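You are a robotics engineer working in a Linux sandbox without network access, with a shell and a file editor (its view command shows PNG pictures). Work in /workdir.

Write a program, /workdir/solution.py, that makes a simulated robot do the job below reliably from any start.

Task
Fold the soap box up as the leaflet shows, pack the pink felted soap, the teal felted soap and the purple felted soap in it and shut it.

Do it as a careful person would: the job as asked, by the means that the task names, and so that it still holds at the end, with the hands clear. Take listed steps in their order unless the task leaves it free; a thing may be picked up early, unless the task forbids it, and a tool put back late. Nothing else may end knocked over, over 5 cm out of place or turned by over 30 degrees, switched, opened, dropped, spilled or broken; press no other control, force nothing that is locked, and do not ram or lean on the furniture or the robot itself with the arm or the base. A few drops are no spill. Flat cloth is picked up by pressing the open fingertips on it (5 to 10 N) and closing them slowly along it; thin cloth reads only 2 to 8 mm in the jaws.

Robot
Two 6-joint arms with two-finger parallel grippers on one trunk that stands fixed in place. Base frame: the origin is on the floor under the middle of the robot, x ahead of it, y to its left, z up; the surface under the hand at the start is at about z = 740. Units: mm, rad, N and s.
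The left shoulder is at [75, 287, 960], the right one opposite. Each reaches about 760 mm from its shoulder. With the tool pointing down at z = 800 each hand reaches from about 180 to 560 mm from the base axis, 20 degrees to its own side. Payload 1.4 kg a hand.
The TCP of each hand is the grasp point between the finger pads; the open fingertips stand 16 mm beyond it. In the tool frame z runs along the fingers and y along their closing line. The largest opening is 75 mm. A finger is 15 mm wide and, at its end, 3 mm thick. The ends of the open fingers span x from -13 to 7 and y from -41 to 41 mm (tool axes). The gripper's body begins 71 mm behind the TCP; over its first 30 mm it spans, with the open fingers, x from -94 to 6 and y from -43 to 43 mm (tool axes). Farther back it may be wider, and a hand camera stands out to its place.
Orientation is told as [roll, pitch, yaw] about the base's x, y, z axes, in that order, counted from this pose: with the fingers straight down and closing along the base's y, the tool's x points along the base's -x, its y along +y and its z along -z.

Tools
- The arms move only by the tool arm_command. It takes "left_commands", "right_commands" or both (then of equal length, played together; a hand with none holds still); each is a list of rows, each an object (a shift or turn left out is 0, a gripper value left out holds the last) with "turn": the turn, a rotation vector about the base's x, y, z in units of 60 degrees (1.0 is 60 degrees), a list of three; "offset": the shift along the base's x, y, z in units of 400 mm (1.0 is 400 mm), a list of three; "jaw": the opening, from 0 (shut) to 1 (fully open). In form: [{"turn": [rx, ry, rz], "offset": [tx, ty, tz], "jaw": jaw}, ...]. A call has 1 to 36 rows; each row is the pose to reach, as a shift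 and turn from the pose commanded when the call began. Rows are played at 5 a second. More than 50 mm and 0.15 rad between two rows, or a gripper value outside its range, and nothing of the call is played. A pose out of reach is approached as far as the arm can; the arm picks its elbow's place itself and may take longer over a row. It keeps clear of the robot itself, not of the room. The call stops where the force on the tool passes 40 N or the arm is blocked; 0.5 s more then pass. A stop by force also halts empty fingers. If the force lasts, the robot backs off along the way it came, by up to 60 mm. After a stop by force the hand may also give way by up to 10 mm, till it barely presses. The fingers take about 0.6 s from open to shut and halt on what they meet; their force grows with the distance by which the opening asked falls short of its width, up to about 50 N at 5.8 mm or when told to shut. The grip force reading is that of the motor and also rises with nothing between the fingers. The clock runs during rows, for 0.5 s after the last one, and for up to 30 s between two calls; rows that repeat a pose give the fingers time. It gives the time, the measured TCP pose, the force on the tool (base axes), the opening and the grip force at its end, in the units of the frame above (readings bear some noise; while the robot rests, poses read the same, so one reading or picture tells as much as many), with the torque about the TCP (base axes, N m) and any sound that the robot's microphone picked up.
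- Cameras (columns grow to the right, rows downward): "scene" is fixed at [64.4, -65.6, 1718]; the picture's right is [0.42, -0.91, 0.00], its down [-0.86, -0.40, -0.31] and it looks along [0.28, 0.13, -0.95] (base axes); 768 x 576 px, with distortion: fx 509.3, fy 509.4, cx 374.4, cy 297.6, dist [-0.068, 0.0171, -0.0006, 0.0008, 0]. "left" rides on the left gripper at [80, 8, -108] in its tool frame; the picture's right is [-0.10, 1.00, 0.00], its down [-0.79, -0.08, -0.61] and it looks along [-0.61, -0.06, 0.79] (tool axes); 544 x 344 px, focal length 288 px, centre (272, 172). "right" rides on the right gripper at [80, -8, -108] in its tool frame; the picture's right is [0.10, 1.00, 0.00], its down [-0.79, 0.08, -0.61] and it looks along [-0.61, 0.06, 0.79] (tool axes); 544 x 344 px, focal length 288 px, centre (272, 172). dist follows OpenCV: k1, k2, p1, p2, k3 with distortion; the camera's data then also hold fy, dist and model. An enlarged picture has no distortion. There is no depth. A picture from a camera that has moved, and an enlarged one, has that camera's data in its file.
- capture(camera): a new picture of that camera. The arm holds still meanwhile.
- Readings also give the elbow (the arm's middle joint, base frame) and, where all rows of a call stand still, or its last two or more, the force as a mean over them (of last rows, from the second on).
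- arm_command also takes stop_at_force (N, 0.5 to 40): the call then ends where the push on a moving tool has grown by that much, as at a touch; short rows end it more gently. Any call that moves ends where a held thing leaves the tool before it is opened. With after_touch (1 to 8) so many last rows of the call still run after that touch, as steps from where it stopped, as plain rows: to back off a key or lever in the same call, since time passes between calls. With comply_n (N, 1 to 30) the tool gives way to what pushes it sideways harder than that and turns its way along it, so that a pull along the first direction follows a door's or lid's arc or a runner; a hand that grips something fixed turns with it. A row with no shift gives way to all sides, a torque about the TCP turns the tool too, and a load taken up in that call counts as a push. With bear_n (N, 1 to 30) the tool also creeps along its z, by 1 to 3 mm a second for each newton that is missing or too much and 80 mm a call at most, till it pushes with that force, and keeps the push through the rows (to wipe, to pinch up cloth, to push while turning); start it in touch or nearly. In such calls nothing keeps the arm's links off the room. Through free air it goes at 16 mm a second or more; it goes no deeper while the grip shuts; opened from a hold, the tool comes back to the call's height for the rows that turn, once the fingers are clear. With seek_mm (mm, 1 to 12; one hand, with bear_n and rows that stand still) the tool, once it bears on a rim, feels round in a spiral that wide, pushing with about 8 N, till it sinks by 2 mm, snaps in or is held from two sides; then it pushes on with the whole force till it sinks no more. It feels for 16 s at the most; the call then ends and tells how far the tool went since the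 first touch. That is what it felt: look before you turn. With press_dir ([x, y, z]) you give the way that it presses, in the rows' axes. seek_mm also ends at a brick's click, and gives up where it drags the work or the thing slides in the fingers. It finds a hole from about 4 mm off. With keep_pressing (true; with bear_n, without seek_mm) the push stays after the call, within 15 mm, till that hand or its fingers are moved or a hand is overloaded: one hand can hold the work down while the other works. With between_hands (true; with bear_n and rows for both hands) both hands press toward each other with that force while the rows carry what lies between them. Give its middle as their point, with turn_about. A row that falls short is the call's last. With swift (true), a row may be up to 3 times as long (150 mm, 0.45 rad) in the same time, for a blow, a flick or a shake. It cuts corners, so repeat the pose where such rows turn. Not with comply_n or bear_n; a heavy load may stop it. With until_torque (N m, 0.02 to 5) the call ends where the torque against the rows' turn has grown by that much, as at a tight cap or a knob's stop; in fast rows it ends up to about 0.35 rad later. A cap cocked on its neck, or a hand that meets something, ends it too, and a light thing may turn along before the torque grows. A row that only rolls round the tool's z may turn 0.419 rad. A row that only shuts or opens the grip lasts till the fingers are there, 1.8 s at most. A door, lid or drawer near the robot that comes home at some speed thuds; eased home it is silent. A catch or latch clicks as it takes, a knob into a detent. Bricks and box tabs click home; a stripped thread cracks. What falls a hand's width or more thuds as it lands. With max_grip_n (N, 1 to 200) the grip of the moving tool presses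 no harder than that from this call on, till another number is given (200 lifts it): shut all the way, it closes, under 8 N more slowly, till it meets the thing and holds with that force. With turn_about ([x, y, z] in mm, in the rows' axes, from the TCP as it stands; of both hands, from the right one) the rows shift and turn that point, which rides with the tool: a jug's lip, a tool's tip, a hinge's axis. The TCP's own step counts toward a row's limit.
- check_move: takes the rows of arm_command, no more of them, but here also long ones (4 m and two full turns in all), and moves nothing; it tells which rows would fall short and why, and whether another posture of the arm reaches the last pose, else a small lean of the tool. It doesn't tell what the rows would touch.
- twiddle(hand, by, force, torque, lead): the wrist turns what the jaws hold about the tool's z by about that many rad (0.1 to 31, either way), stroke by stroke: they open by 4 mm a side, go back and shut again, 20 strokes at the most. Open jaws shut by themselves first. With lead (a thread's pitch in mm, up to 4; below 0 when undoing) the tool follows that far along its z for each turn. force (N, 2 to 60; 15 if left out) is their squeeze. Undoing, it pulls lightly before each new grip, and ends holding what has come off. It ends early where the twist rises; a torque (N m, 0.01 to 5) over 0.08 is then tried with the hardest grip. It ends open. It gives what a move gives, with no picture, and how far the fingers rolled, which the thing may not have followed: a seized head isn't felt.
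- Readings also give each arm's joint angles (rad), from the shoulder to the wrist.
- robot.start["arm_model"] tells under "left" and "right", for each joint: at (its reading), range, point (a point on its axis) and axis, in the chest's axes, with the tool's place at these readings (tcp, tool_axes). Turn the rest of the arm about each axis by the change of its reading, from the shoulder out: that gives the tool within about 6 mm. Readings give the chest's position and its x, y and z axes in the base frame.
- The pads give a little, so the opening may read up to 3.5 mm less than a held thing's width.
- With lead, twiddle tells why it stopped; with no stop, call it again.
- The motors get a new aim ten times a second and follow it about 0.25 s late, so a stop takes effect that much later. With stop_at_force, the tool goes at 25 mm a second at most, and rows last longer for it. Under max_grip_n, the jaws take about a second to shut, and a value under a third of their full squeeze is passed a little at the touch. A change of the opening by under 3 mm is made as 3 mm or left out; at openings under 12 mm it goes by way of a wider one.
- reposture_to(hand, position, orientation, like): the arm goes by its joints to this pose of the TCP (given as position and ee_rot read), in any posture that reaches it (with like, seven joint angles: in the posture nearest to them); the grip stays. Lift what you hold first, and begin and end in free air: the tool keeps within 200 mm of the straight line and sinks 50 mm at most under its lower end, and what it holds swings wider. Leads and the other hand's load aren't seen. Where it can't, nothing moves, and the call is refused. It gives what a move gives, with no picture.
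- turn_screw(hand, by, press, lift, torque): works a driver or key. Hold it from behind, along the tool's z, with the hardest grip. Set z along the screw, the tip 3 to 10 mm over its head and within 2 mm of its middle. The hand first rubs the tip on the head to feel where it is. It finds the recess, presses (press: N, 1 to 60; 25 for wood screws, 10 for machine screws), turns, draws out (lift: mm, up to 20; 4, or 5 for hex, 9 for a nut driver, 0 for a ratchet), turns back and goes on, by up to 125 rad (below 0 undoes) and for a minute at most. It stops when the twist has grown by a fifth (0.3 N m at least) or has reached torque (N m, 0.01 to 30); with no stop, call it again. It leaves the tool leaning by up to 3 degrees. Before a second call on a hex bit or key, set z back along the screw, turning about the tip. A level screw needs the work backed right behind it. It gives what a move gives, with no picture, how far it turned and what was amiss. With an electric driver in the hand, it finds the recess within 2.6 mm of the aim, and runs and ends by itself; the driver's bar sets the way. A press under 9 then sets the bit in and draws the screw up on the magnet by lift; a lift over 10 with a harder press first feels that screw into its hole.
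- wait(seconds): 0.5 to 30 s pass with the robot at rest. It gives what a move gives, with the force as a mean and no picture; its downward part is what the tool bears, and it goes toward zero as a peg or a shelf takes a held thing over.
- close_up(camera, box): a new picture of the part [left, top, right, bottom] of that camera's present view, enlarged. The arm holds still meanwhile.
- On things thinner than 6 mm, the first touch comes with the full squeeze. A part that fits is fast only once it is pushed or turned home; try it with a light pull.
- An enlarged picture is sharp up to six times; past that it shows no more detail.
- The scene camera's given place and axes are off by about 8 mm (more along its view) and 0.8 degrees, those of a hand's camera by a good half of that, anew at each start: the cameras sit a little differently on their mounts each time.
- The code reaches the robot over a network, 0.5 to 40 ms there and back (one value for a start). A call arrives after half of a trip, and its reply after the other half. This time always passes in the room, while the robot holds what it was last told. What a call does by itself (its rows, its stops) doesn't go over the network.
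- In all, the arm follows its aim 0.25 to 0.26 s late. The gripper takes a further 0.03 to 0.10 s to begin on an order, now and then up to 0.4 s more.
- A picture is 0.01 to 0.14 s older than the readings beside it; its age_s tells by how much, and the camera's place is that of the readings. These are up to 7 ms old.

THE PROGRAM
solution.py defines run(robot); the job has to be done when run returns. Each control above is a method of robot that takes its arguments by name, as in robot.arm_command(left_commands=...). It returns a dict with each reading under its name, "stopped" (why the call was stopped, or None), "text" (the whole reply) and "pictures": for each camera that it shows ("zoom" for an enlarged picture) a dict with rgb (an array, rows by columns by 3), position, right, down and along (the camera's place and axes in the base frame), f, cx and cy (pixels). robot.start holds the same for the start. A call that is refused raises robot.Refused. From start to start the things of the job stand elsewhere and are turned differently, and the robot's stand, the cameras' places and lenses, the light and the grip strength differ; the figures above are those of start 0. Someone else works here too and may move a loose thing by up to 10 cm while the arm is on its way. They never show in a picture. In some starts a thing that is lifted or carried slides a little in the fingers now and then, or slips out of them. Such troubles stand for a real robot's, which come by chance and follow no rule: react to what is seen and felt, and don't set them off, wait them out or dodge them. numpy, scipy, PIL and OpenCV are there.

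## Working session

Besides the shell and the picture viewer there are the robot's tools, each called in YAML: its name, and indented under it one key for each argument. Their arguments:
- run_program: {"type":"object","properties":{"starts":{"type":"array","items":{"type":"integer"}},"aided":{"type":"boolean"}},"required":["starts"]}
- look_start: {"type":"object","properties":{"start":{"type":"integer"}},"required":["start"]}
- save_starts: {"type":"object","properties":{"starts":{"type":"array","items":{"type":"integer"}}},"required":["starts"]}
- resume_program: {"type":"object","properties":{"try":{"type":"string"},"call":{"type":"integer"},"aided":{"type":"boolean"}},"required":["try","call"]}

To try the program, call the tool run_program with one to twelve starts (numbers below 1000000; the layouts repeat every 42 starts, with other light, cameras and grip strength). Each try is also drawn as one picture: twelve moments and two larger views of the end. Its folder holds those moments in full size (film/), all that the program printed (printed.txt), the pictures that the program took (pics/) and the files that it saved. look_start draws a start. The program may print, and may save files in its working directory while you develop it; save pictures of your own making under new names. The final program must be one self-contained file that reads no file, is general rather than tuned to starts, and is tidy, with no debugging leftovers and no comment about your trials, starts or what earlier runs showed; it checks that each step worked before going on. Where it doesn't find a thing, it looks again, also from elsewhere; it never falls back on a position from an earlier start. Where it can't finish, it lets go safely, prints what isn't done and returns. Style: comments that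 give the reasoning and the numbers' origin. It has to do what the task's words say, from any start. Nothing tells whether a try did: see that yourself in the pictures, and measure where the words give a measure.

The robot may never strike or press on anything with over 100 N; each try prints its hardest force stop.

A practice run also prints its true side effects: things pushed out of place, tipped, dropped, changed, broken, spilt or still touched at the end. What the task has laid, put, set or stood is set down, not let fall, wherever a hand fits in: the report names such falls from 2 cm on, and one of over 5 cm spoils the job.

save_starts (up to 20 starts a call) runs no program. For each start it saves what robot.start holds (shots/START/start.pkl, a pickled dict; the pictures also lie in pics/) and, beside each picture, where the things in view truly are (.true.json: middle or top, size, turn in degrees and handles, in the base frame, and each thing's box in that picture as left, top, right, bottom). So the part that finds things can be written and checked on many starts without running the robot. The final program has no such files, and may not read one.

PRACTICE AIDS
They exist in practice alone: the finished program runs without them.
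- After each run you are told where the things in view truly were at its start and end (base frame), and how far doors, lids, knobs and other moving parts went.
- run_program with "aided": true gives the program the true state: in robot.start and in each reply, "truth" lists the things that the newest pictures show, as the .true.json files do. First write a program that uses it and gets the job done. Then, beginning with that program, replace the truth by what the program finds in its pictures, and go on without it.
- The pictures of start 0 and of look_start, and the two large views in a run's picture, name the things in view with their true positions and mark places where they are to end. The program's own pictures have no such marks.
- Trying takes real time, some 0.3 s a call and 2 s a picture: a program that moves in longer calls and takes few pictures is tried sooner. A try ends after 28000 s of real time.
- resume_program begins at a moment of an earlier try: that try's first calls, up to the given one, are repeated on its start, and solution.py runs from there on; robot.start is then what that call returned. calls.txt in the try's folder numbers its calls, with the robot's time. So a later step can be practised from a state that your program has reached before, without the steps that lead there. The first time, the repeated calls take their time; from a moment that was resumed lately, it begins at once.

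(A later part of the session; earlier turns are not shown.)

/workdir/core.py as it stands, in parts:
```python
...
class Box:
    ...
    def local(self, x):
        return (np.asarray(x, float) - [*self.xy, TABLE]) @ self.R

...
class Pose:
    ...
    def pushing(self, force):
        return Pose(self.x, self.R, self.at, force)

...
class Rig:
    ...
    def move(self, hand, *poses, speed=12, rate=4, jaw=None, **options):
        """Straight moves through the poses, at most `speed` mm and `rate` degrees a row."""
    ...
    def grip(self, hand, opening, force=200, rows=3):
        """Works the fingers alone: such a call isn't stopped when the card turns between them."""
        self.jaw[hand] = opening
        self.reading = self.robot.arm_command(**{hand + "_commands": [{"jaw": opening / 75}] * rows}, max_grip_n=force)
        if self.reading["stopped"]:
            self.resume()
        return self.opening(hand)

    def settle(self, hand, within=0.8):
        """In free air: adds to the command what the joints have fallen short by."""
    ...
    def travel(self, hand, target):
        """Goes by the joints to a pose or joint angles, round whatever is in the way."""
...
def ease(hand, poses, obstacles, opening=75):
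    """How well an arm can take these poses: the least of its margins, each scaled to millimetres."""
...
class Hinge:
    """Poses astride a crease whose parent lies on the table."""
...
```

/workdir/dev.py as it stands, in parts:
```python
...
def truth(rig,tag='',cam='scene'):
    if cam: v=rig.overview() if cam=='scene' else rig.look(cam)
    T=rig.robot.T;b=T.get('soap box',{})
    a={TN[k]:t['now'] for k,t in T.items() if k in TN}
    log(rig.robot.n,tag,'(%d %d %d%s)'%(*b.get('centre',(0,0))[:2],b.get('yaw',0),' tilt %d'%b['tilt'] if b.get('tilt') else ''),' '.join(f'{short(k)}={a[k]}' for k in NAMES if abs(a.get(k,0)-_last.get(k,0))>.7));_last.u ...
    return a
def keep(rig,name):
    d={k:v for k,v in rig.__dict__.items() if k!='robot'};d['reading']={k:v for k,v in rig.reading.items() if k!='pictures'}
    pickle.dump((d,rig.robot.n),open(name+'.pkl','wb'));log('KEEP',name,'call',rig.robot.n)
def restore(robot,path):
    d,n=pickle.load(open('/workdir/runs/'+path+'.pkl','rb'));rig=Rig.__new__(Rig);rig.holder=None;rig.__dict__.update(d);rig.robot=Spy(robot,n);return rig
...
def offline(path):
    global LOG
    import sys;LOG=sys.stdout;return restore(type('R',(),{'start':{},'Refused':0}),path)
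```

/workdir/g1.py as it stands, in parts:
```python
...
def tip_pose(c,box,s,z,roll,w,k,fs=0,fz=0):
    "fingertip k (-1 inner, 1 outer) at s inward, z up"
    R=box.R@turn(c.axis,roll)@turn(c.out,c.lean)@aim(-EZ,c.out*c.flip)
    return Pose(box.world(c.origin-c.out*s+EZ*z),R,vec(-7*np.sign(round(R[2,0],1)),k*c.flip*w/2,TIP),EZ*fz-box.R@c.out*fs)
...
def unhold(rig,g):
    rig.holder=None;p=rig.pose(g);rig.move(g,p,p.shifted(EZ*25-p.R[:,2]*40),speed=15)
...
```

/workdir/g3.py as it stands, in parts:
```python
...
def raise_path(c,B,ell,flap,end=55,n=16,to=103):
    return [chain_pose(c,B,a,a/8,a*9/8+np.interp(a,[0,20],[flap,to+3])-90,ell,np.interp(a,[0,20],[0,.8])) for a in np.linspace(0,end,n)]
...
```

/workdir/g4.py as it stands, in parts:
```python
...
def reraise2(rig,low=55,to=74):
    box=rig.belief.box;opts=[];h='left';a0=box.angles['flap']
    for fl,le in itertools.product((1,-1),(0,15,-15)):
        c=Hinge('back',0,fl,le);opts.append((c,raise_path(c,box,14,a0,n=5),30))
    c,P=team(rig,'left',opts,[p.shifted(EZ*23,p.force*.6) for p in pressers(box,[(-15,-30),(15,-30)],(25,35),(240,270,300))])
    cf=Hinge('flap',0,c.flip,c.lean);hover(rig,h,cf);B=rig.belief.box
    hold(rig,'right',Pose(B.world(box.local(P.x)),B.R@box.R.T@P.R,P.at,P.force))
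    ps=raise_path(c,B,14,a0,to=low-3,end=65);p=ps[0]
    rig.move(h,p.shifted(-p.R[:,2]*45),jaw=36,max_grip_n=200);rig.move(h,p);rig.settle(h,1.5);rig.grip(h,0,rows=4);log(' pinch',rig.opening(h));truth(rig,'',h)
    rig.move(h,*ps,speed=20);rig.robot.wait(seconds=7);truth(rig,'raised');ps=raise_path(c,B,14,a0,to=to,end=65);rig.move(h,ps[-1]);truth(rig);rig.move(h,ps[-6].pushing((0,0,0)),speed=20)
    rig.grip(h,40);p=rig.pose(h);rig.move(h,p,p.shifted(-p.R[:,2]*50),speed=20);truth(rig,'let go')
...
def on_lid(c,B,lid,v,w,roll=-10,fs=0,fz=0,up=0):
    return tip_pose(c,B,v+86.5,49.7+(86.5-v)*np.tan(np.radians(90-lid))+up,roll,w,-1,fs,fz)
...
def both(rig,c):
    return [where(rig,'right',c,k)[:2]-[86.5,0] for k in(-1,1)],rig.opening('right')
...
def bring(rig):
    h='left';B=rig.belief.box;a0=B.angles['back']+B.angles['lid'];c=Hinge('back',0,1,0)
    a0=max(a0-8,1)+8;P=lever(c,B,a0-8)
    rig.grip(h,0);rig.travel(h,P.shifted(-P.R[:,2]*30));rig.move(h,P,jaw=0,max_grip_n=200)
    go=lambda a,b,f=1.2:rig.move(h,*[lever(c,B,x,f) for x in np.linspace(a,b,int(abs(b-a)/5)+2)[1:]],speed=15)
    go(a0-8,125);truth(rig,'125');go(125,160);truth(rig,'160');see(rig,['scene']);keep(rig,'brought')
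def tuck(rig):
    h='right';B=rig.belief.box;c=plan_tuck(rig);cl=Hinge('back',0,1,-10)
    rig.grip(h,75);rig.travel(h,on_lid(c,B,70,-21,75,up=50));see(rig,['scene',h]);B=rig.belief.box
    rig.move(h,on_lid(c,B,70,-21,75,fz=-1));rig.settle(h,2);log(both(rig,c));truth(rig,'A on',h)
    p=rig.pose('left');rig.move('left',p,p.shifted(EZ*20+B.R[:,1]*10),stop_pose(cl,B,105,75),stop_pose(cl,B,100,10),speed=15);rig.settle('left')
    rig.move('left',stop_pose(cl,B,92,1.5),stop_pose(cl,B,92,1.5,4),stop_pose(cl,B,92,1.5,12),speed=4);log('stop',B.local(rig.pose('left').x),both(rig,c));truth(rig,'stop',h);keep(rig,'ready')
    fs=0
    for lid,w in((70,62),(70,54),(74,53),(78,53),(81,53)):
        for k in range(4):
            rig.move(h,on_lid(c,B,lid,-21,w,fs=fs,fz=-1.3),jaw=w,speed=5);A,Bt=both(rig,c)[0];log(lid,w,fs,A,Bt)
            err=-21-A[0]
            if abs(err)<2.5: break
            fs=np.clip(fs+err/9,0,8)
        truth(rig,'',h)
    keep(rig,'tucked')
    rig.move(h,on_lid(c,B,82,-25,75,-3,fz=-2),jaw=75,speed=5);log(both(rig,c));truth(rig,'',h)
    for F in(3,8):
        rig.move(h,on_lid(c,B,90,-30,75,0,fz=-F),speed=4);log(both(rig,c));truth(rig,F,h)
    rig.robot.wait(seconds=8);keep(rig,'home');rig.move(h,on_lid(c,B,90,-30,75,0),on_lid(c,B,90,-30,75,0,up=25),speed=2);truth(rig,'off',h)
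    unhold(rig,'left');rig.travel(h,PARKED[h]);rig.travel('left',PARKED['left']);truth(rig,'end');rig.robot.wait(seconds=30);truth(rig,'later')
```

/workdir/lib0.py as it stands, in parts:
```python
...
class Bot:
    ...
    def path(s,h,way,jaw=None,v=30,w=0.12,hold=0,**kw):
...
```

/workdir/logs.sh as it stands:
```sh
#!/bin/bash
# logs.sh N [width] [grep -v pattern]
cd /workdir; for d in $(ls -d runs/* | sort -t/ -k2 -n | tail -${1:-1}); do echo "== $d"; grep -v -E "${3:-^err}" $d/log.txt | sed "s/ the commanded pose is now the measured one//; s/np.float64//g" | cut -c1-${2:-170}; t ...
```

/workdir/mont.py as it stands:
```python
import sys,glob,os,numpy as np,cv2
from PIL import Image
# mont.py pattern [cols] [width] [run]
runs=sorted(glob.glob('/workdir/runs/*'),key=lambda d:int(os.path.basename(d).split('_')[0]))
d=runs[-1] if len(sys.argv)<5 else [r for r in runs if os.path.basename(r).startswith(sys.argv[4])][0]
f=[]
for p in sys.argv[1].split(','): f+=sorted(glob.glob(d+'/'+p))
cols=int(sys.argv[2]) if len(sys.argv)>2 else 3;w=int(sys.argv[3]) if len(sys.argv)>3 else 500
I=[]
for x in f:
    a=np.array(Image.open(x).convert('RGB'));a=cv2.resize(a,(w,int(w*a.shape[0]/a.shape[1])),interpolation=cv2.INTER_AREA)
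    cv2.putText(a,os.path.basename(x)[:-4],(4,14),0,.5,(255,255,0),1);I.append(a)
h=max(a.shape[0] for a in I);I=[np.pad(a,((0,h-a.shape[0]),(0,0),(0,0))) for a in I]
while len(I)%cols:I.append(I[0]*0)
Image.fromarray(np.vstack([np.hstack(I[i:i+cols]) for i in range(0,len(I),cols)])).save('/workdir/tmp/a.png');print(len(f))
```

resume_program:
  try: "063_start25"
  call: 863
  aided: true

```text
start 25: the program ran to its end; ended at 1598 s after 81 calls; force stops 0; side effects: none; picture: runs/068_start25/film.png
truly, at the start (base frame, mm): soap box middle [388.0, 188.0, 741.0], turned -5.0 degrees; pink felted soap middle [485.0, -131.0, 755.0], turned -97.0 degrees; soap box inside top [388.0, 190.0, 743.0], turned -5.0 degrees; teal felted soap middle [569.0, -140.0, 755.0], turned -97.0 degrees; purple felted soap middle [654.0, -150.0, 755.0], turned -97.0 degrees; soap box left front ear middle [268.0, 87.0, 741.0], turned to -0.0 degrees (shut 90.0, open 0.0); soap box left side middle [278.0, 199.0, 741.0], turned to 0.0 degrees (shut 90.0, open 0.0); soap box front wall middle [377.0, 79.0, 741.0], turned to -0.0 degrees (shut 90.0, open 0.0); soap box wall top middle [375.0, 52.0, 741.0], turned to -0.0 degrees (shut 90.0, open 0.0); soap box inner wall middle [372.0, 26.0, 741.0], turned to 0.0 degrees (shut 90.0, open 0.0); soap box left back ear middle [289.0, 308.0, 741.0], turned to 0.0 degrees (shut 90.0, open 0.0); soap box right front ear middle [487.0, 66.0, 741.0], turned to -0.0 degrees (shut 90.0, open 0.0); soap box back wall middle [398.0, 298.0, 741.0], turned to -0.0 degrees (shut 90.0, open 0.0); soap box right side middle [497.0, 178.0, 741.0], turned to 0.0 degrees (shut 90.0, open 0.0); soap box right back ear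 middle [508.0, 287.0, 741.0], turned to 0.0 degrees (shut 90.0, open 0.0); soap box left lid wing middle [309.0, 415.0, 741.0], turned to 0.0 degrees (shut 90.0, open 0.0)
truly, at the end (base frame, mm): soap box middle [383.0, 187.0, 741.0], turned -13.0 degrees; pink felted soap middle [372.0, 159.0, 754.0], turned -12.0 degrees; soap box inside top [384.0, 188.0, 743.0], turned -13.0 degrees; teal felted soap middle [424.0, 219.0, 754.0], turned -103.0 degrees; purple felted soap middle [359.0, 234.0, 754.0], turned -103.0 degrees; soap box left lid wing middle [323.0, 288.0, 859.0], turned to 90.5 degrees (shut 90.0, open 0.0); soap box lid flap middle [399.0, 257.0, 937.0], turned to 86.9 degrees (shut 90.0, open 0.0); soap box lid middle [407.0, 287.0, 859.0], turned to 47.9 degrees (shut 90.0, open 0.0); soap box left back ear middle [343.0, 282.0, 765.0], turned to 89.3 degrees (shut 90.0, open 0.0); soap box back wall middle [406.0, 286.0, 760.0], turned to 51.0 degrees (shut 90.0, open 0.0); soap box left side middle [299.0, 206.0, 765.0], turned to 89.1 degrees (shut 90.0, open 0.0); soap box right lid wing middle [482.0, 251.0, 859.0], turned to 89.5 degrees (shut 90.0, open 0.0); soap box right back ear middle [461.0, 255.0, 765.0], turned to 88.9 degrees (shut 90.0, open 0.0); soap box left front ear middle [308.0, 118.0, 765.0], turned to 89.6 degrees (shut 90.0, open 0.0)
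truly, parts that move: soap box left front ear turns from 90 (shut) to 0 (open) degrees: -0 at the start, -0 to 89.6 on the way, 89.6 at the end; soap box left side turns from 90 (shut) to 0 (open) degrees: 0 at the start, 0 to 89.1 on the way, 89.1 at the end; soap box front wall turns from 90 (shut) to 0 (open) degrees: -0 at the start, -0 to 89.4 on the way, 89.4 at the end; soap box wall top turns from 90 (shut) to 0 (open) degrees: -0 at the start, -0 to 88.5 on the way, 88.4 at the end; soap box inner wall turns from 90 (shut) to 0 (open) degrees: 0 at the start, 0 to 90.7 on the way, 90.7 at the end; soap box left back ear turns from 90 (shut) to 0 (open) degrees: 0 at the start, 0 to 94.2 on the way, 89.3 at the end; soap box right front ear turns from 90 (shut) to 0 (open) degrees: -0 at the start, -0 to 89.6 on the way, 89.6 at the end; soap box back wall turns from 90 (shut) to 0 (open) degrees: -0 at the start, -0 to 90.6 on the way, 51 at the end
```

```bash
cd /workdir && ./logs.sh 1 200 'seen|^[0-9-]* [0-9-]* [0-9.-]* [0-9.-]*$'
```

```text
== runs/068_start25
team 2 79 12.1 1 0 [ 0.  86.5  0. ] [ 15.  -30.   24.5] [ 0.3  0.5 -0.8] [ 0.9 -0.5  0. ]
866  (383 188 -13) top=88.5 lid=2.1 flap=103.3 far=89.1 FBE=91.7 FW=90.0 near=89.1 NBE=94.2 NW=91.0
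 pinch 1.9
877  (383 188 -13) front=89.4 inner=90.7 flap=101.0 NFE=89.6
880 raised (383 189 -13) back=64.0 lid=11.7 flap=51.8
882  (383 189 -13) flap=73.3
886 let go (383 189 -13) back=8.4 lid=4.3 flap=77.8
889 raised (383 189 -13) 
KEEP raised call 889
895 125 (383 187 -13) back=90.6 lid=32.0
897 160 (383 188 -13) lid=67.9
898  (383 188 -13) 
KEEP brought call 898
tuck 15.0 1 0
903  (383 188 -13) 
([array([-25.9,  80.1]), array([-99.7,  69. ])], 74.7)
909 A on (383 188 -13) lid=73.9 FFE=89.6
stop [ 4.7 91.8  0.8] ([array([-25.2,  80.3]), array([-99.,  69.])], 74.7)
916 stop (383 188 -13) 
KEEP ready call 916
70 62 0 [-24.7  82.7] [-85.8  73. ]
70 62 0.4 [-19.9  85.7] [-80.9  75.1]
919  (383 187 -13) back=88.7 flap=80.4
70 54 0.4 [-22.5  84.8] [-75.8  76.1]
921  (383 187 -13) back=87.6 lid=75.1 flap=87.8
74 53 0.4 [-22.7  78.8] [-75.9  69.9]
923  (383 187 -13) lid=78.7
78 53 0.4 [-21.6  78. ] [-75.1  68.9]
925  (383 187 -13) back=86.0 lid=80.3 flap=86.5 FBE=89.3 NBE=89.3
81 53 0.4 [-21.6  77.5] [-75.1  68.3]
927  (383 187 -13) 
KEEP tucked call 927
([array([-14.6,  76.4]), array([-89.2,  69.1])], 75.0)
929  (383 188 -13) 
([array([-14.6,  77.2]), array([-89.5,  72.3])], 75.0)
931 3 (383 188 -13) 
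([array([-14.7,  77.7]), array([-89.5,  72.5])], 75.0)
933 8 (383 188 -13) 
KEEP home call 934
937 off (383 188 -13) back=87.6 lid=73.9
942 end (383 187 -13) back=51.0 lid=47.9
944 later (383 187 -13) 
```

```bash
cd /workdir && cat >> g4.py <<'E'
def tuck2(rig):
    h='right';B=rig.belief.box;c=Hinge('front',0,1,0)
    for lid,w,fs in((72,60,.3),(72,46,.6),(77,45,.6),(82,45,.6)):
        rig.move(h,on_lid(c,B,lid,-21,w,-15,fs=fs,fz=-1.3),jaw=w,speed=5);log(lid,w,fs,both(rig,c));truth(rig,'',h)
    keep(rig,'tucked')
    rig.move(h,on_lid(c,B,83,-25,75,-3,fz=-2),jaw=75,speed=5);log(both(rig,c));truth(rig,'',h)
    for F in(3,8):
        rig.move(h,on_lid(c,B,90,-30,75,0,fz=-F),speed=4);log(both(rig,c));truth(rig,F,h)
    rig.robot.wait(seconds=8);keep(rig,'home');rig.move(h,on_lid(c,B,90,-30,75,0),on_lid(c,B,90,-30,75,0,up=25),speed=2);truth(rig,'off',h)
    unhold(rig,'left');rig.travel(h,PARKED[h]);rig.travel('left',PARKED['left']);truth(rig,'end');rig.robot.wait(seconds=30);truth(rig,'later')
E
cat > solution.py <<'E'
import sys;sys.path.insert(0,'/workdir')
from g4 import *
def run(robot):
    rig=restore(robot,'068_start25/ready');tuck2(rig)
E
```

```text
(no output)
```

resume_program:
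  try: "068_start25"
  call: 916
  aided: true

```text
start 25: the program ran to its end; ended at 1596 s after 25 calls; force stops 0; side effects: none; picture: runs/069_start25/film.png
truly, at the start (base frame, mm): soap box middle [388.0, 188.0, 741.0], turned -5.0 degrees; pink felted soap middle [485.0, -131.0, 755.0], turned -97.0 degrees; soap box inside top [388.0, 190.0, 743.0], turned -5.0 degrees; teal felted soap middle [569.0, -140.0, 755.0], turned -97.0 degrees; purple felted soap middle [654.0, -150.0, 755.0], turned -97.0 degrees; soap box left front ear middle [268.0, 87.0, 741.0], turned to -0.0 degrees (shut 90.0, open 0.0); soap box left side middle [278.0, 199.0, 741.0], turned to 0.0 degrees (shut 90.0, open 0.0); soap box front wall middle [377.0, 79.0, 741.0], turned to -0.0 degrees (shut 90.0, open 0.0); soap box wall top middle [375.0, 52.0, 741.0], turned to -0.0 degrees (shut 90.0, open 0.0); soap box inner wall middle [372.0, 26.0, 741.0], turned to 0.0 degrees (shut 90.0, open 0.0); soap box left back ear middle [289.0, 308.0, 741.0], turned to 0.0 degrees (shut 90.0, open 0.0); soap box right front ear middle [487.0, 66.0, 741.0], turned to -0.0 degrees (shut 90.0, open 0.0); soap box back wall middle [398.0, 298.0, 741.0], turned to -0.0 degrees (shut 90.0, open 0.0); soap box right side middle [497.0, 178.0, 741.0], turned to 0.0 degrees (shut 90.0, open 0.0); soap box right back ear middle [508.0, 287.0, 741.0], turned to 0.0 degrees (shut 90.0, open 0.0); soap box left lid wing middle [309.0, 415.0, 741.0], turned to 0.0 degrees (shut 90.0, open 0.0)
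truly, at the end (base frame, mm): soap box middle [384.0, 187.0, 741.0], turned -13.0 degrees; pink felted soap middle [373.0, 159.0, 754.0], turned -13.0 degrees; soap box inside top [384.0, 188.0, 743.0], turned -13.0 degrees; teal felted soap middle [424.0, 219.0, 754.0], turned -103.0 degrees; purple felted soap middle [359.0, 234.0, 754.0], turned -103.0 degrees; soap box left lid wing middle [319.0, 271.0, 852.0], turned to 90.3 degrees (shut 90.0, open 0.0); soap box lid middle [403.0, 270.0, 855.0], turned to 57.6 degrees (shut 90.0, open 0.0); soap box lid flap middle [393.0, 225.0, 923.0], turned to 96.8 degrees (shut 90.0, open 0.0); soap box left back ear middle [344.0, 282.0, 765.0], turned to 88.9 degrees (shut 90.0, open 0.0); soap box back wall middle [407.0, 285.0, 760.0], turned to 53.4 degrees (shut 90.0, open 0.0); soap box left side middle [299.0, 206.0, 765.0], turned to 89.4 degrees (shut 90.0, open 0.0); soap box right lid wing middle [479.0, 234.0, 852.0], turned to 89.5 degrees (shut 90.0, open 0.0); soap box right back ear middle [461.0, 255.0, 765.0], turned to 88.5 degrees (shut 90.0, open 0.0); soap box left front ear middle [309.0, 118.0, 765.0], turned to 89.6 degrees (shut 90.0, open 0.0)
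truly, parts that move: soap box left front ear turns from 90 (shut) to 0 (open) degrees: -0 at the start, -0 to 89.6 on the way, 89.6 at the end; soap box left side turns from 90 (shut) to 0 (open) degrees: 0 at the start, 0 to 89.4 on the way, 89.4 at the end; soap box front wall turns from 90 (shut) to 0 (open) degrees: -0 at the start, -0 to 89.4 on the way, 89.4 at the end; soap box wall top turns from 90 (shut) to 0 (open) degrees: -0 at the start, -0 to 88.5 on the way, 88.2 at the end; soap box inner wall turns from 90 (shut) to 0 (open) degrees: 0 at the start, 0 to 90.9 on the way, 90.9 at the end; soap box left back ear turns from 90 (shut) to 0 (open) degrees: 0 at the start, 0 to 94.2 on the way, 88.9 at the end; soap box right front ear turns from 90 (shut) to 0 (open) degrees: -0 at the start, -0 to -0 on the way, -0 at the end; soap box back wall turns from 90 (shut) to 0 (open) degrees: -0 at the start, -0 to 90.6 on the way, 53.4 at the end
```

```bash
cd /workdir && ./logs.sh 1 200 'seen|^[0-9-]* [0-9-]* [0-9.-]* [0-9.-]*$'
```

```text
== runs/069_start25
72 60 0.3 ([array([-26.7,  75.9]), array([-85. ,  61.7])], 60.0)
918  (383 187 -13) front=89.4 top=88.4 back=90.1 lid=77.2 flap=78.2 far=89.1 FBE=91.7 FW=90.0 near=89.1 NBE=94.2 NW=91.0
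72 46 0.6 ([array([-24.6,  82. ]), array([-68.9,  71.2])], 45.6)
920  (384 189 -13) inner=90.9 back=85.9 lid=78.7 flap=98.4 FBE=90.5 NBE=90.6
77 45 0.6 ([array([-26.2,  70.1]), array([-70.5,  59.3])], 45.6)
922  (384 189 -13) lid=83.4 FBE=89.3 NBE=89.3
82 45 0.6 ([array([-27.3,  59.5]), array([-71.6,  48.8])], 45.6)
924  (384 189 -13) back=86.9 lid=87.9
KEEP tucked call 924
([array([-27.2,  58.5]), array([-102.1,   55.1])], 75.0)
926  (383 188 -13) back=90.5 lid=85.5 flap=96.9 FBE=90.0 NBE=90.0
([array([-30.4,  46.7]), array([-105.4,   46.8])], 75.0)
928 3 (383 188 -13) lid=91.7
([array([-30.6,  46.6]), array([-105.6,   46.6])], 75.0)
930 8 (383 188 -13) 
KEEP home call 931
934 off (383 188 -13) back=86.2 lid=81.5
939 end (384 187 -13) back=53.4 lid=57.6 FBE=88.5 NFE=89.6 NBE=88.9 NW=90.3
941 later (384 187 -13) 
```

```bash
cd /workdir
python3 - <<'E'
s=open('/workdir/g4.py').read()
s=s.replace("""truth(rig,'stop',h);keep(rig,'ready')
""","""truth(rig,'stop',h);keep(rig,'ready');return
""").replace("on_lid(c,B,70,-21,75,up=50)","on_lid(c,B,70,-26,75,up=50)").replace("rig.move(h,on_lid(c,B,70,-21,75,fz=-1))","rig.move(h,on_lid(c,B,70,-26,75,fz=-1))")
s=s.replace("(77,45,.6),(82,45,.6)","(77,45,.8),(80,45,.8)").replace("(72,46,.6)","(72,46,.8)")
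open('/workdir/g4.py','w').write(s)
E
cat > solution.py <<'E'
import sys;sys.path.insert(0,'/workdir')
from g4 import *
def run(robot):
    rig=restore(robot,'063_start25/flat')
    reraise2(rig,28,64);unhold(rig,'right');rig.travel('right',PARKED['right']);see(rig,['scene'],tag='raised');keep(rig,'raised');a=rig.belief.angles
    if a['back']*210+a['lid']*163>12*57: bring(rig);tuck(rig);tuck2(rig)
E
cat > tmp/c.py <<'E'
import sys;sys.path.insert(0,'/workdir')
from g4 import *
rig=offline('063_start25/flat');B=rig.belief.box
print(ease('left',raise_path(Hinge('back',0,1,0),B,14,103,to=25,end=65),rig.fixtures,30)[0])
E
python3 tmp/c.py
```

```text
-1000
```

```bash
cd /workdir && python3 - <<'E'
s=open('/workdir/g4.py').read()
s=s.replace("ps=raise_path(c,B,14,a0,to=low-3,end=65);p=ps[0]","ps=raise_path(c,B,14,a0,to=55,end=65)+raise_path(c,B,14,a0,to=low-3,end=65)[-1:];p=ps[0]")
open('/workdir/g4.py','w').write(s)
E
cat > tmp/c.py <<'E'
import sys;sys.path.insert(0,'/workdir')
from g4 import *
rig=offline('063_start25/flat');B=rig.belief.box;c=Hinge('back',0,1,0)
print(ease('left',raise_path(c,B,14,103,to=55,end=65)+raise_path(c,B,14,103,to=25,end=65)[-1:],rig.fixtures,30)[0])
E
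python3 tmp/c.py
```

```text
32.102796411612964
```

resume_program:
  try: "063_start25"
  call: 863
  aided: true

```text
start 25: the program ran to its end; ended at 1603 s after 84 calls; force stops 0; side effects: none; picture: runs/070_start25/film.png
truly, at the start (base frame, mm): soap box middle [388.0, 188.0, 741.0], turned -5.0 degrees; pink felted soap middle [485.0, -131.0, 755.0], turned -97.0 degrees; soap box inside top [388.0, 190.0, 743.0], turned -5.0 degrees; teal felted soap middle [569.0, -140.0, 755.0], turned -97.0 degrees; purple felted soap middle [654.0, -150.0, 755.0], turned -97.0 degrees; soap box left front ear middle [268.0, 87.0, 741.0], turned to -0.0 degrees (shut 90.0, open 0.0); soap box left side middle [278.0, 199.0, 741.0], turned to 0.0 degrees (shut 90.0, open 0.0); soap box front wall middle [377.0, 79.0, 741.0], turned to -0.0 degrees (shut 90.0, open 0.0); soap box wall top middle [375.0, 52.0, 741.0], turned to -0.0 degrees (shut 90.0, open 0.0); soap box inner wall middle [372.0, 26.0, 741.0], turned to 0.0 degrees (shut 90.0, open 0.0); soap box left back ear middle [289.0, 308.0, 741.0], turned to 0.0 degrees (shut 90.0, open 0.0); soap box right front ear middle [487.0, 66.0, 741.0], turned to -0.0 degrees (shut 90.0, open 0.0); soap box back wall middle [398.0, 298.0, 741.0], turned to -0.0 degrees (shut 90.0, open 0.0); soap box right side middle [497.0, 178.0, 741.0], turned to 0.0 degrees (shut 90.0, open 0.0); soap box right back ear middle [508.0, 287.0, 741.0], turned to 0.0 degrees (shut 90.0, open 0.0); soap box left lid wing middle [309.0, 415.0, 741.0], turned to 0.0 degrees (shut 90.0, open 0.0)
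truly, at the end (base frame, mm): soap box middle [384.0, 190.0, 741.0], turned -13.0 degrees; pink felted soap middle [373.0, 162.0, 754.0], turned -13.0 degrees; soap box inside top [385.0, 191.0, 743.0], turned -13.0 degrees; teal felted soap middle [425.0, 222.0, 754.0], turned -103.0 degrees; purple felted soap middle [360.0, 237.0, 754.0], turned -103.0 degrees; soap box left lid wing middle [321.0, 278.0, 854.0], turned to 90.8 degrees (shut 90.0, open 0.0); soap box lid flap middle [396.0, 237.0, 943.0], turned to 45.7 degrees (shut 90.0, open 0.0); soap box lid middle [405.0, 277.0, 857.0], turned to 55.0 degrees (shut 90.0, open 0.0); soap box left back ear middle [345.0, 285.0, 765.0], turned to 88.9 degrees (shut 90.0, open 0.0); soap box back wall middle [408.0, 288.0, 760.0], turned to 52.7 degrees (shut 90.0, open 0.0); soap box left side middle [300.0, 210.0, 765.0], turned to 89.1 degrees (shut 90.0, open 0.0); soap box right lid wing middle [481.0, 241.0, 854.0], turned to 89.9 degrees (shut 90.0, open 0.0); soap box left front ear middle [309.0, 122.0, 765.0], turned to 89.6 degrees (shut 90.0, open 0.0)
truly, parts that move: soap box left front ear turns from 90 (shut) to 0 (open) degrees: -0 at the start, -0 to 89.6 on the way, 89.6 at the end; soap box left side turns from 90 (shut) to 0 (open) degrees: 0 at the start, 0 to 89.1 on the way, 89.1 at the end; soap box front wall turns from 90 (shut) to 0 (open) degrees: -0 at the start, -0 to 89.4 on the way, 89.4 at the end; soap box wall top turns from 90 (shut) to 0 (open) degrees: -0 at the start, -0 to 88.5 on the way, 88.4 at the end; soap box inner wall turns from 90 (shut) to 0 (open) degrees: 0 at the start, 0 to 90.7 on the way, 90.7 at the end; soap box left back ear turns from 90 (shut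) to 0 (open) degrees: 0 at the start, 0 to 94.2 on the way, 88.9 at the end; soap box right front ear turns from 90 (shut) to 0 (open) degrees: -0 at the start, -0 to 89.6 on the way, 89.6 at the end; soap box back wall turns from 90 (shut) to 0 (open) degrees: -0 at the start, -0 to 90.6 on the way, 52.7 at the end
```

```bash
cd /workdir && ./logs.sh 1 200 'seen|^[0-9-]* [0-9-]* [0-9.-]* [0-9.-]*$'
```

```text
== runs/070_start25
team 2 79 12.1 1 0 [ 0.  86.5  0. ] [ 15.  -30.   24.5] [ 0.3  0.5 -0.8] [ 0.9 -0.5  0. ]
866  (383 188 -13) top=88.5 lid=2.1 flap=103.3 far=89.1 FBE=91.7 FW=90.0 near=89.1 NBE=94.2 NW=91.0
 pinch 2.1
882  (383 188 -13) front=89.4 inner=90.7 flap=100.9 NFE=89.6
886 raised (384 189 -14) back=65.7 lid=10.6 flap=23.4
888  (384 189 -14) lid=11.9 flap=61.9
892 let go (384 190 -14) back=10.5 lid=4.5 flap=63.3
895 raised (384 190 -14) 
KEEP raised call 895
901 125 (384 189 -14) back=90.6 lid=32.8
903 160 (384 189 -14) lid=69.5
904  (384 189 -14) 
KEEP brought call 904
tuck 15.0 1 0
909  (384 189 -14) 
([array([-31.3,  78.9]), array([-105.2,   67.8])], 74.7)
915 A on (384 189 -14) lid=75.6 FFE=89.6
stop [ 4.  92.7  0.9] ([array([-31.6,  79.4]), array([-105.5,   68.3])], 74.7)
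922 stop (384 189 -14) 
KEEP ready call 922
72 60 0.3 ([array([-29.7,  74.2]), array([-88.1,  60.6])], 60.0)
924  (384 189 -14) back=88.2 lid=80.3 flap=65.4
72 46 0.8 ([array([-30.1,  79.4]), array([-74.6,  69.2])], 45.6)
926  (385 191 -14) back=86.0 flap=80.9 FBE=89.3 NBE=89.3
77 45 0.8 ([array([-29.5,  79.8]), array([-74.1,  69.4])], 45.8)
928  (385 191 -14) 
80 45 0.8 ([array([-29.6,  79.3]), array([-74.2,  69. ])], 45.8)
930  (385 191 -14) 
KEEP tucked call 930
([array([-23.5,  62.6]), array([-98.2,  58.1])], 74.8)
932  (385 191 -14) back=90.5 lid=83.2 flap=56.9 FBE=90.0 NBE=90.0
([array([-23. ,  57.2]), array([-97.7,  55.2])], 74.7)
934 3 (385 191 -14) lid=86.5 flap=32.7
([array([-23.7,  54.9]), array([-98.4,  53.3])], 74.8)
936 8 (385 191 -14) back=89.2 lid=89.2 flap=9.8
KEEP home call 937
940 off (385 191 -14) back=86.5 lid=81.2 flap=35.9
945 end (384 190 -13) back=52.7 lid=55.0 flap=45.7 FBE=88.5 NBE=88.9
947 later (384 190 -13) 
```

```bash
cd /workdir && cat >> g4.py <<'E'
def at_flap(c,B,lid,gap_,roll=-15):
    "outer tip gap_ before the flap's crease and 24 below it; inner tip on the lid"
    e=90-lid;s=173-163.5*cos(e)-gap_;z=48.35+163.5*sin(e)-24
    w=(49.7+(173-s)*np.tan(np.radians(e))-z)/(sin(-roll)+cos(roll)*np.tan(np.radians(e)))
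    return tip_pose(c,B,s,z,roll,w,1),w
def tuck3(rig):
    h='right';B=rig.belief.box;c=Hinge('front',0,1,0)
    rig.move(h,on_lid(c,B,67,-28,75,-12),speed=5);rig.settle(h,2);log(both(rig,c));truth(rig,'',h)
    for lid,g in((67,12),(67,0),(72,0),(76,0),(80,0)):
        P,w=at_flap(c,B,lid,g);rig.move(h,P.pushing(B.R[:,1]*.3),jaw=w,speed=5);log(lid,w,B.local(P.x),both(rig,c));truth(rig,'',h)
    keep(rig,'tucked')
    rig.move(h,on_lid(c,B,82,-25,75,-3,fz=-.5),jaw=75,speed=5);log(both(rig,c));truth(rig,'',h)
    for F in(2,6):
        rig.move(h,on_lid(c,B,90,-30,75,0,fz=-F),speed=4);log(both(rig,c));truth(rig,F,h)
    rig.robot.wait(seconds=8);keep(rig,'home');rig.move(h,on_lid(c,B,90,-30,75,0),on_lid(c,B,90,-30,75,0,up=25),speed=2);truth(rig,'off',h)
    unhold(rig,'left');rig.travel(h,PARKED[h]);rig.travel('left',PARKED['left']);truth(rig,'end');rig.robot.wait(seconds=30);truth(rig,'later')
E
cat > solution.py <<'E'
import sys;sys.path.insert(0,'/workdir')
from g4 import *
def run(robot):
    rig=restore(robot,'070_start25/ready');tuck3(rig)
E
cat > tmp/c.py <<'E'
import sys;sys.path.insert(0,'/workdir')
from g4 import *
rig=offline('070_start25/ready');B=rig.belief.box;c=Hinge('front',0,1,0)
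for lid,g in((67,12),(67,0),(72,0),(76,0),(80,0)):
    P,w=at_flap(c,B,lid,g);print(B.local(P.x),w,ease('right',[P],rig.fixtures)[0])
E
python3 tmp/c.py
```

```text
[  0.  -76.   88.2] 45.51782546092784 24.969537736816523
[  0.  -64.   88.2] 37.901994797833126 26.0924690124373
[ -0.  -69.   74.9] 44.26653460014476 25.836453731252856
[  0.  -72.1  63.9] 50.735372471772536 25.833591121253768
[  0.  -74.5  52.7] 59.07193038945594 26.05405281125513
```

resume_program:
  try: "070_start25"
  call: 922
  aided: true

```text
start 25: the program ran to its end; ended at 1605 s after 29 calls; force stops 0; side effects: none; picture: runs/071_start25/film.png
truly, at the start (base frame, mm): soap box middle [388.0, 188.0, 741.0], turned -5.0 degrees; pink felted soap middle [485.0, -131.0, 755.0], turned -97.0 degrees; soap box inside top [388.0, 190.0, 743.0], turned -5.0 degrees; teal felted soap middle [569.0, -140.0, 755.0], turned -97.0 degrees; purple felted soap middle [654.0, -150.0, 755.0], turned -97.0 degrees; soap box left front ear middle [268.0, 87.0, 741.0], turned to -0.0 degrees (shut 90.0, open 0.0); soap box left side middle [278.0, 199.0, 741.0], turned to 0.0 degrees (shut 90.0, open 0.0); soap box front wall middle [377.0, 79.0, 741.0], turned to -0.0 degrees (shut 90.0, open 0.0); soap box wall top middle [375.0, 52.0, 741.0], turned to -0.0 degrees (shut 90.0, open 0.0); soap box inner wall middle [372.0, 26.0, 741.0], turned to 0.0 degrees (shut 90.0, open 0.0); soap box left back ear middle [289.0, 308.0, 741.0], turned to 0.0 degrees (shut 90.0, open 0.0); soap box right front ear middle [487.0, 66.0, 741.0], turned to -0.0 degrees (shut 90.0, open 0.0); soap box back wall middle [398.0, 298.0, 741.0], turned to -0.0 degrees (shut 90.0, open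 0.0); soap box right side middle [497.0, 178.0, 741.0], turned to 0.0 degrees (shut 90.0, open 0.0); soap box right back ear middle [508.0, 287.0, 741.0], turned to 0.0 degrees (shut 90.0, open 0.0); soap box left lid wing middle [309.0, 415.0, 741.0], turned to 0.0 degrees (shut 90.0, open 0.0)
truly, at the end (base frame, mm): soap box middle [385.0, 190.0, 741.0], turned -13.0 degrees; pink felted soap middle [373.0, 162.0, 754.0], turned -13.0 degrees; soap box inside top [385.0, 192.0, 743.0], turned -13.0 degrees; teal felted soap middle [425.0, 222.0, 754.0], turned -103.0 degrees; purple felted soap middle [360.0, 237.0, 754.0], turned -103.0 degrees; soap box left lid wing middle [322.0, 280.0, 855.0], turned to 90.4 degrees (shut 90.0, open 0.0); soap box lid flap middle [396.0, 240.0, 943.0], turned to 47.0 degrees (shut 90.0, open 0.0); soap box lid middle [406.0, 279.0, 857.0], turned to 54.3 degrees (shut 90.0, open 0.0); soap box left back ear middle [345.0, 285.0, 765.0], turned to 89.0 degrees (shut 90.0, open 0.0); soap box back wall middle [408.0, 288.0, 760.0], turned to 52.4 degrees (shut 90.0, open 0.0); soap box left side middle [300.0, 210.0, 765.0], turned to 89.1 degrees (shut 90.0, open 0.0); soap box right lid wing middle [481.0, 242.0, 855.0], turned to 89.5 degrees (shut 90.0, open 0.0); soap box right back ear middle [463.0, 258.0, 765.0], turned to 88.6 degrees (shut 90.0, open 0.0); soap box left front ear middle [309.0, 122.0, 765.0], turned to 89.6 degrees (shut 90.0, open 0.0)
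truly, parts that move: soap box left front ear turns from 90 (shut) to 0 (open) degrees: -0 at the start, -0 to 89.6 on the way, 89.6 at the end; soap box left side turns from 90 (shut) to 0 (open) degrees: 0 at the start, 0 to 89.1 on the way, 89.1 at the end; soap box front wall turns from 90 (shut) to 0 (open) degrees: -0 at the start, -0 to 89.4 on the way, 89.4 at the end; soap box wall top turns from 90 (shut) to 0 (open) degrees: -0 at the start, -0 to 88.5 on the way, 88.4 at the end; soap box inner wall turns from 90 (shut) to 0 (open) degrees: 0 at the start, 0 to 90.7 on the way, 90.7 at the end; soap box left back ear turns from 90 (shut) to 0 (open) degrees: 0 at the start, 0 to 94.2 on the way, 89 at the end; soap box right front ear turns from 90 (shut) to 0 (open) degrees: -0 at the start, -0 to -0 on the way, -0 at the end; soap box back wall turns from 90 (shut) to 0 (open) degrees: -0 at the start, -0 to 90.6 on the way, 52.4 at the end
```

```bash
cd /workdir && ./logs.sh 1 200 'seen|^[0-9-]* [0-9-]* [0-9.-]* [0-9.-]*$'
```

```text
== runs/071_start25
([array([-28.1,  99.4]), array([-101.1,   83.4])], 74.7)
925  (384 189 -14) front=89.4 top=88.4 back=89.5 lid=67.3 flap=63.3 far=89.1 FBE=91.7 FW=90.0 near=89.1 NBE=94.2 NW=91.0
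67 45.5 [  0.  -76.   88.2] ([array([-33. , 100.8]), array([-77.5,  89.1])], 46.0)
927  (384 189 -14) inner=90.7 back=86.0 lid=71.8 flap=74.9
67 37.9 [  0.  -64.   88.2] ([array([-31.9, 100.8]), array([-68.3,  91.4])], 37.5)
929  (384 190 -14) back=84.8 lid=73.2 flap=86.7 FBE=89.2 NBE=89.2
72 44.3 [ -0.  -69.   74.9] ([array([-28.9,  88.7]), array([-72.1,  77.5])], 44.7)
931  (384 190 -14) back=85.5 lid=76.8 flap=85.5
76 50.7 [  0.  -72.1  63.9] ([array([-25.8,  78.1]), array([-76. ,  65.3])], 51.8)
933  (385 191 -14) lid=80.4 flap=81.4
80 59.1 [  0.  -74.5  52.7] ([array([-20.1,  77.1]), array([-77.1,  62. ])], 58.9)
935  (385 191 -14) 
KEEP tucked call 935
([array([-20.4,  69.1]), array([-95.2,  64.1])], 75.0)
937  (385 191 -14) back=90.5 flap=69.4 FBE=90.0 NBE=90.0
([array([-21.7,  59.6]), array([-96.7,  57.4])], 75.0)
939 2 (385 191 -14) lid=85.4 flap=43.4
([array([-23.2,  54.2]), array([-98.2,  52.1])], 75.0)
941 6 (385 191 -14) back=89.8 lid=88.5 flap=11.9
KEEP home call 942
944 off (385 191 -14) back=87.2 lid=80.9 flap=38.0
949 end (385 190 -13) back=52.4 lid=54.3 flap=47.0 FBE=88.6 NFE=89.6 NBE=89.0
951 later (385 190 -13) 
```

```bash
cd /workdir && cat >> g4.py <<'E'
def tuck4(rig):
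    h='right';B=rig.belief.box;c=Hinge('front',0,1,0)
    rig.move(h,on_lid(c,B,67,-25,75,-25),speed=5);rig.settle(h,2);log(both(rig,c));truth(rig,'',h);fs=.5
    for lid in(67,74,79,84):
        for k in range(4):
            rig.move(h,on_lid(c,B,lid,-25,46,-25,fs,-.3),jaw=46,speed=5);A,Bt=both(rig,c)[0];log(lid,fs,A,Bt)
            err=-66.7-Bt[0]
            if abs(err)<2 or lid>80: break
            fs=np.clip(fs+err/7,0,3)
        truth(rig,'',h)
    keep(rig,'tucked')
    rig.move(h,on_lid(c,B,84,-27,50,-10,fz=-.3),on_lid(c,B,84,-27,50,2,fz=-.3),jaw=52,speed=5);log(both(rig,c));truth(rig,'',h);rig.grip(h,75)
    for F in(2,6):
        rig.move(h,on_lid(c,B,90,-30,75,2,fz=-F),speed=4);log(both(rig,c));truth(rig,F,h)
    rig.robot.wait(seconds=8);keep(rig,'home');rig.move(h,on_lid(c,B,90,-30,75,0),on_lid(c,B,90,-30,75,0,up=25),speed=2);truth(rig,'off',h)
    unhold(rig,'left');rig.travel(h,PARKED[h]);rig.travel('left',PARKED['left']);truth(rig,'end');rig.robot.wait(seconds=30);truth(rig,'later')
E
cat > solution.py <<'E'
import sys;sys.path.insert(0,'/workdir')
from g4 import *
def run(robot):
    rig=restore(robot,'070_start25/ready');tuck4(rig)
E
```

```text
(no output)
```

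resume_program:
  try: "070_start25"
  call: 922
  aided: true

```text
start 25: the program crashed; ended at 1550 s after 23 calls; force stops 0; side effects: soap box lid is still touched; soap box flap is still touched; picture: runs/072_start25/film.png
truly, at the start (base frame, mm): soap box middle [388.0, 188.0, 741.0], turned -5.0 degrees; pink felted soap middle [485.0, -131.0, 755.0], turned -97.0 degrees; soap box inside top [388.0, 190.0, 743.0], turned -5.0 degrees; teal felted soap middle [569.0, -140.0, 755.0], turned -97.0 degrees; purple felted soap middle [654.0, -150.0, 755.0], turned -97.0 degrees; soap box left front ear middle [268.0, 87.0, 741.0], turned to -0.0 degrees (shut 90.0, open 0.0); soap box left side middle [278.0, 199.0, 741.0], turned to 0.0 degrees (shut 90.0, open 0.0); soap box front wall middle [377.0, 79.0, 741.0], turned to -0.0 degrees (shut 90.0, open 0.0); soap box wall top middle [375.0, 52.0, 741.0], turned to -0.0 degrees (shut 90.0, open 0.0); soap box inner wall middle [372.0, 26.0, 741.0], turned to 0.0 degrees (shut 90.0, open 0.0); soap box left back ear middle [289.0, 308.0, 741.0], turned to 0.0 degrees (shut 90.0, open 0.0); soap box right front ear middle [487.0, 66.0, 741.0], turned to -0.0 degrees (shut 90.0, open 0.0); soap box back wall middle [398.0, 298.0, 741.0], turned to -0.0 degrees (shut 90.0, open 0.0); soap box right side middle [497.0, 178.0, 741.0], turned to 0.0 degrees (shut 90.0, open 0.0); soap box right back ear middle [508.0, 287.0, 741.0], turned to 0.0 degrees (shut 90.0, open 0.0); soap box left lid wing middle [309.0, 415.0, 741.0], turned to 0.0 degrees (shut 90.0, open 0.0)
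truly, at the end (base frame, mm): soap box middle [387.0, 187.0, 741.0], turned -12.0 degrees; soap box back wall middle [405.0, 272.0, 765.0], turned to 88.8 degrees (shut 90.0, open 0.0); soap box lid flap middle [373.0, 123.0, 800.0], turned to 124.1 degrees (shut 90.0, open 0.0); soap box wall top middle [370.0, 105.0, 789.0], turned to 88.4 degrees (shut 90.0, open 0.0); soap box lid middle [388.0, 194.0, 803.0], turned to 80.9 degrees (shut 90.0, open 0.0); soap box front wall middle [369.0, 102.0, 765.0], turned to 89.4 degrees (shut 90.0, open 0.0); soap box left lid wing middle [307.0, 205.0, 786.0], turned to 90.6 degrees (shut 90.0, open 0.0); soap box left side middle [302.0, 205.0, 765.0], turned to 89.1 degrees (shut 90.0, open 0.0); soap box right side middle [472.0, 169.0, 765.0], turned to 89.1 degrees (shut 90.0, open 0.0); leaflet middle [693.0, 311.0, 888.0], turned -84.0 degrees; soap tray middle [567.0, -140.0, 746.0], turned -97.0 degrees
truly, parts that move: soap box left front ear turns from 90 (shut) to 0 (open) degrees: -0 at the start, -0 to -0 on the way, -0 at the end; soap box left side turns from 90 (shut) to 0 (open) degrees: 0 at the start, 0 to 89.1 on the way, 89.1 at the end; soap box front wall turns from 90 (shut) to 0 (open) degrees: -0 at the start, -0 to 89.4 on the way, 89.4 at the end; soap box wall top turns from 90 (shut) to 0 (open) degrees: -0 at the start, -0 to 88.4 on the way, 88.4 at the end; soap box inner wall turns from 90 (shut) to 0 (open) degrees: 0 at the start, 0 to 90.7 on the way, 90.7 at the end; soap box left back ear turns from 90 (shut) to 0 (open) degrees: 0 at the start, 0 to 0 on the way, 0 at the end; soap box right front ear turns from 90 (shut) to 0 (open) degrees: -0 at the start, -0 to -0 on the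 way, -0 at the end; soap box back wall turns from 90 (shut) to 0 (open) degrees: -0 at the start, -0 to 90.6 on the way, 88.8 at the end
Traceback (most recent call last):
  File "solution.py", line 4, in run
    rig=restore(robot,'070_start25/ready');tuck4(rig)
                                           ~~~~~^^^^^
  File "/workdir/g4.py", line 97, in tuck4
    rig.move(h,on_lid(c,B,84,-27,50,-10,fz=-.3),on_lid(c,B,84,-27,50,2,fz=-.3),jaw=52,speed=5);log(both(rig,c));truth(rig,'',h);rig.grip(h,75)
    ~~~~~~~~^^^^^^^^^^^^^^^^^^^^^^^^^^^^^^^^^^^^^^^^^^^^^^^^^^^^^^^^^^^^^^^^^^^^^^^^^^^^^^^^^^
  File "/workdir/core.py", line 742, in move
    (p0, R0), (p1, R1) = forward(hand, start.command(hand)), forward(hand, pose.command(hand))
                                                                           ~~~~~~~~~~~~^^^^^^
  File "/workdir/core.py", line 619, in command
    raise GiveUp("a pose is out of reach")
core.GiveUp: a pose is out of reach
```

```bash
cd /workdir && ./logs.sh 1 200 'seen|^[0-9-]* [0-9-]* [0-9.-]* [0-9.-]*$'
```

```text
== runs/072_start25
([array([-24.1,  96.4]), array([-91.6,  64.4])], 74.7)
924  (384 189 -14) front=89.4 top=88.4 back=87.8 lid=70.0 flap=63.3 far=89.1 FW=90.0 near=89.1 NW=91.0
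67 0.5 [ -1.8 133.9] [-41.6 109.4]
67 0.0 [ -2.1 133.7] [-42.  109.2]
67 0.0 [ -2.1 133.7] [-42.  109.2]
67 0.0 [ -2.3 133.7] [-42.2 109.3]
929  (386 188 -13) inner=90.7 back=82.6 lid=56.7 flap=98.5
74 0.0 [  0.  124.6] [-39.4  99.8]
74 0.0 [  0.  124.6] [-39.4  99.8]
74 0.0 [  0.  124.6] [-39.4  99.8]
74 0.0 [  0.  124.6] [-39.4  99.8]
934  (386 187 -12) back=81.7 lid=60.2 flap=107.9
  TEXT 935 ['stopped in row 3 (right hand): the held thing left the tool;']
79 0.0 [  5.3 114.1] [-32.9  89.1]
79 0.0 [  1.1 108.4] [-37.9  83.6]
  TEXT 939 ['stopped in row 1 (right hand): the held thing left the tool;']
79 0.0 [-15.8  84.6] [-56.1  63.3]
79 0.0 [-18.4  79.5] [-59.3  58.8]
943  (387 187 -12) back=90.4 lid=74.2 flap=124.7
84 0.0 [-19.3  69.9] [-60.4  49.6]
945  (387 187 -12) back=88.8 lid=80.9
KEEP tucked call 945
                                                                           ~~~~~~~~~~~~^^^^^^
  File "/workdir/core.py", line 619, in command
    raise GiveUp("a pose is out of reach")
core.GiveUp: a pose is out of reach
```

```bash
cd /workdir && ls runs/072_start25/pics/*.png; python3 mont.py 'pics/*right.png' 3 520; sed -n '920,930p' runs/072_start25/calls.txt | cut -c1-300
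```

```text
runs/072_start25/pics/1001_right.png
runs/072_start25/pics/1003_right.png
runs/072_start25/pics/1008_right.png
runs/072_start25/pics/1013_right.png
runs/072_start25/pics/1022_right.png
runs/072_start25/pics/1024_right.png
6
920 1528.0 s arm_command
921 1530.8 s arm_command
922 1530.8 s capture
923 1532.3 s arm_command
924 1532.3 s capture
925 1533.6 s arm_command
926 1534.3 s arm_command
927 1535.0 s arm_command
928 1535.8 s arm_command
929 1535.8 s capture
930 1537.1 s arm_command
```

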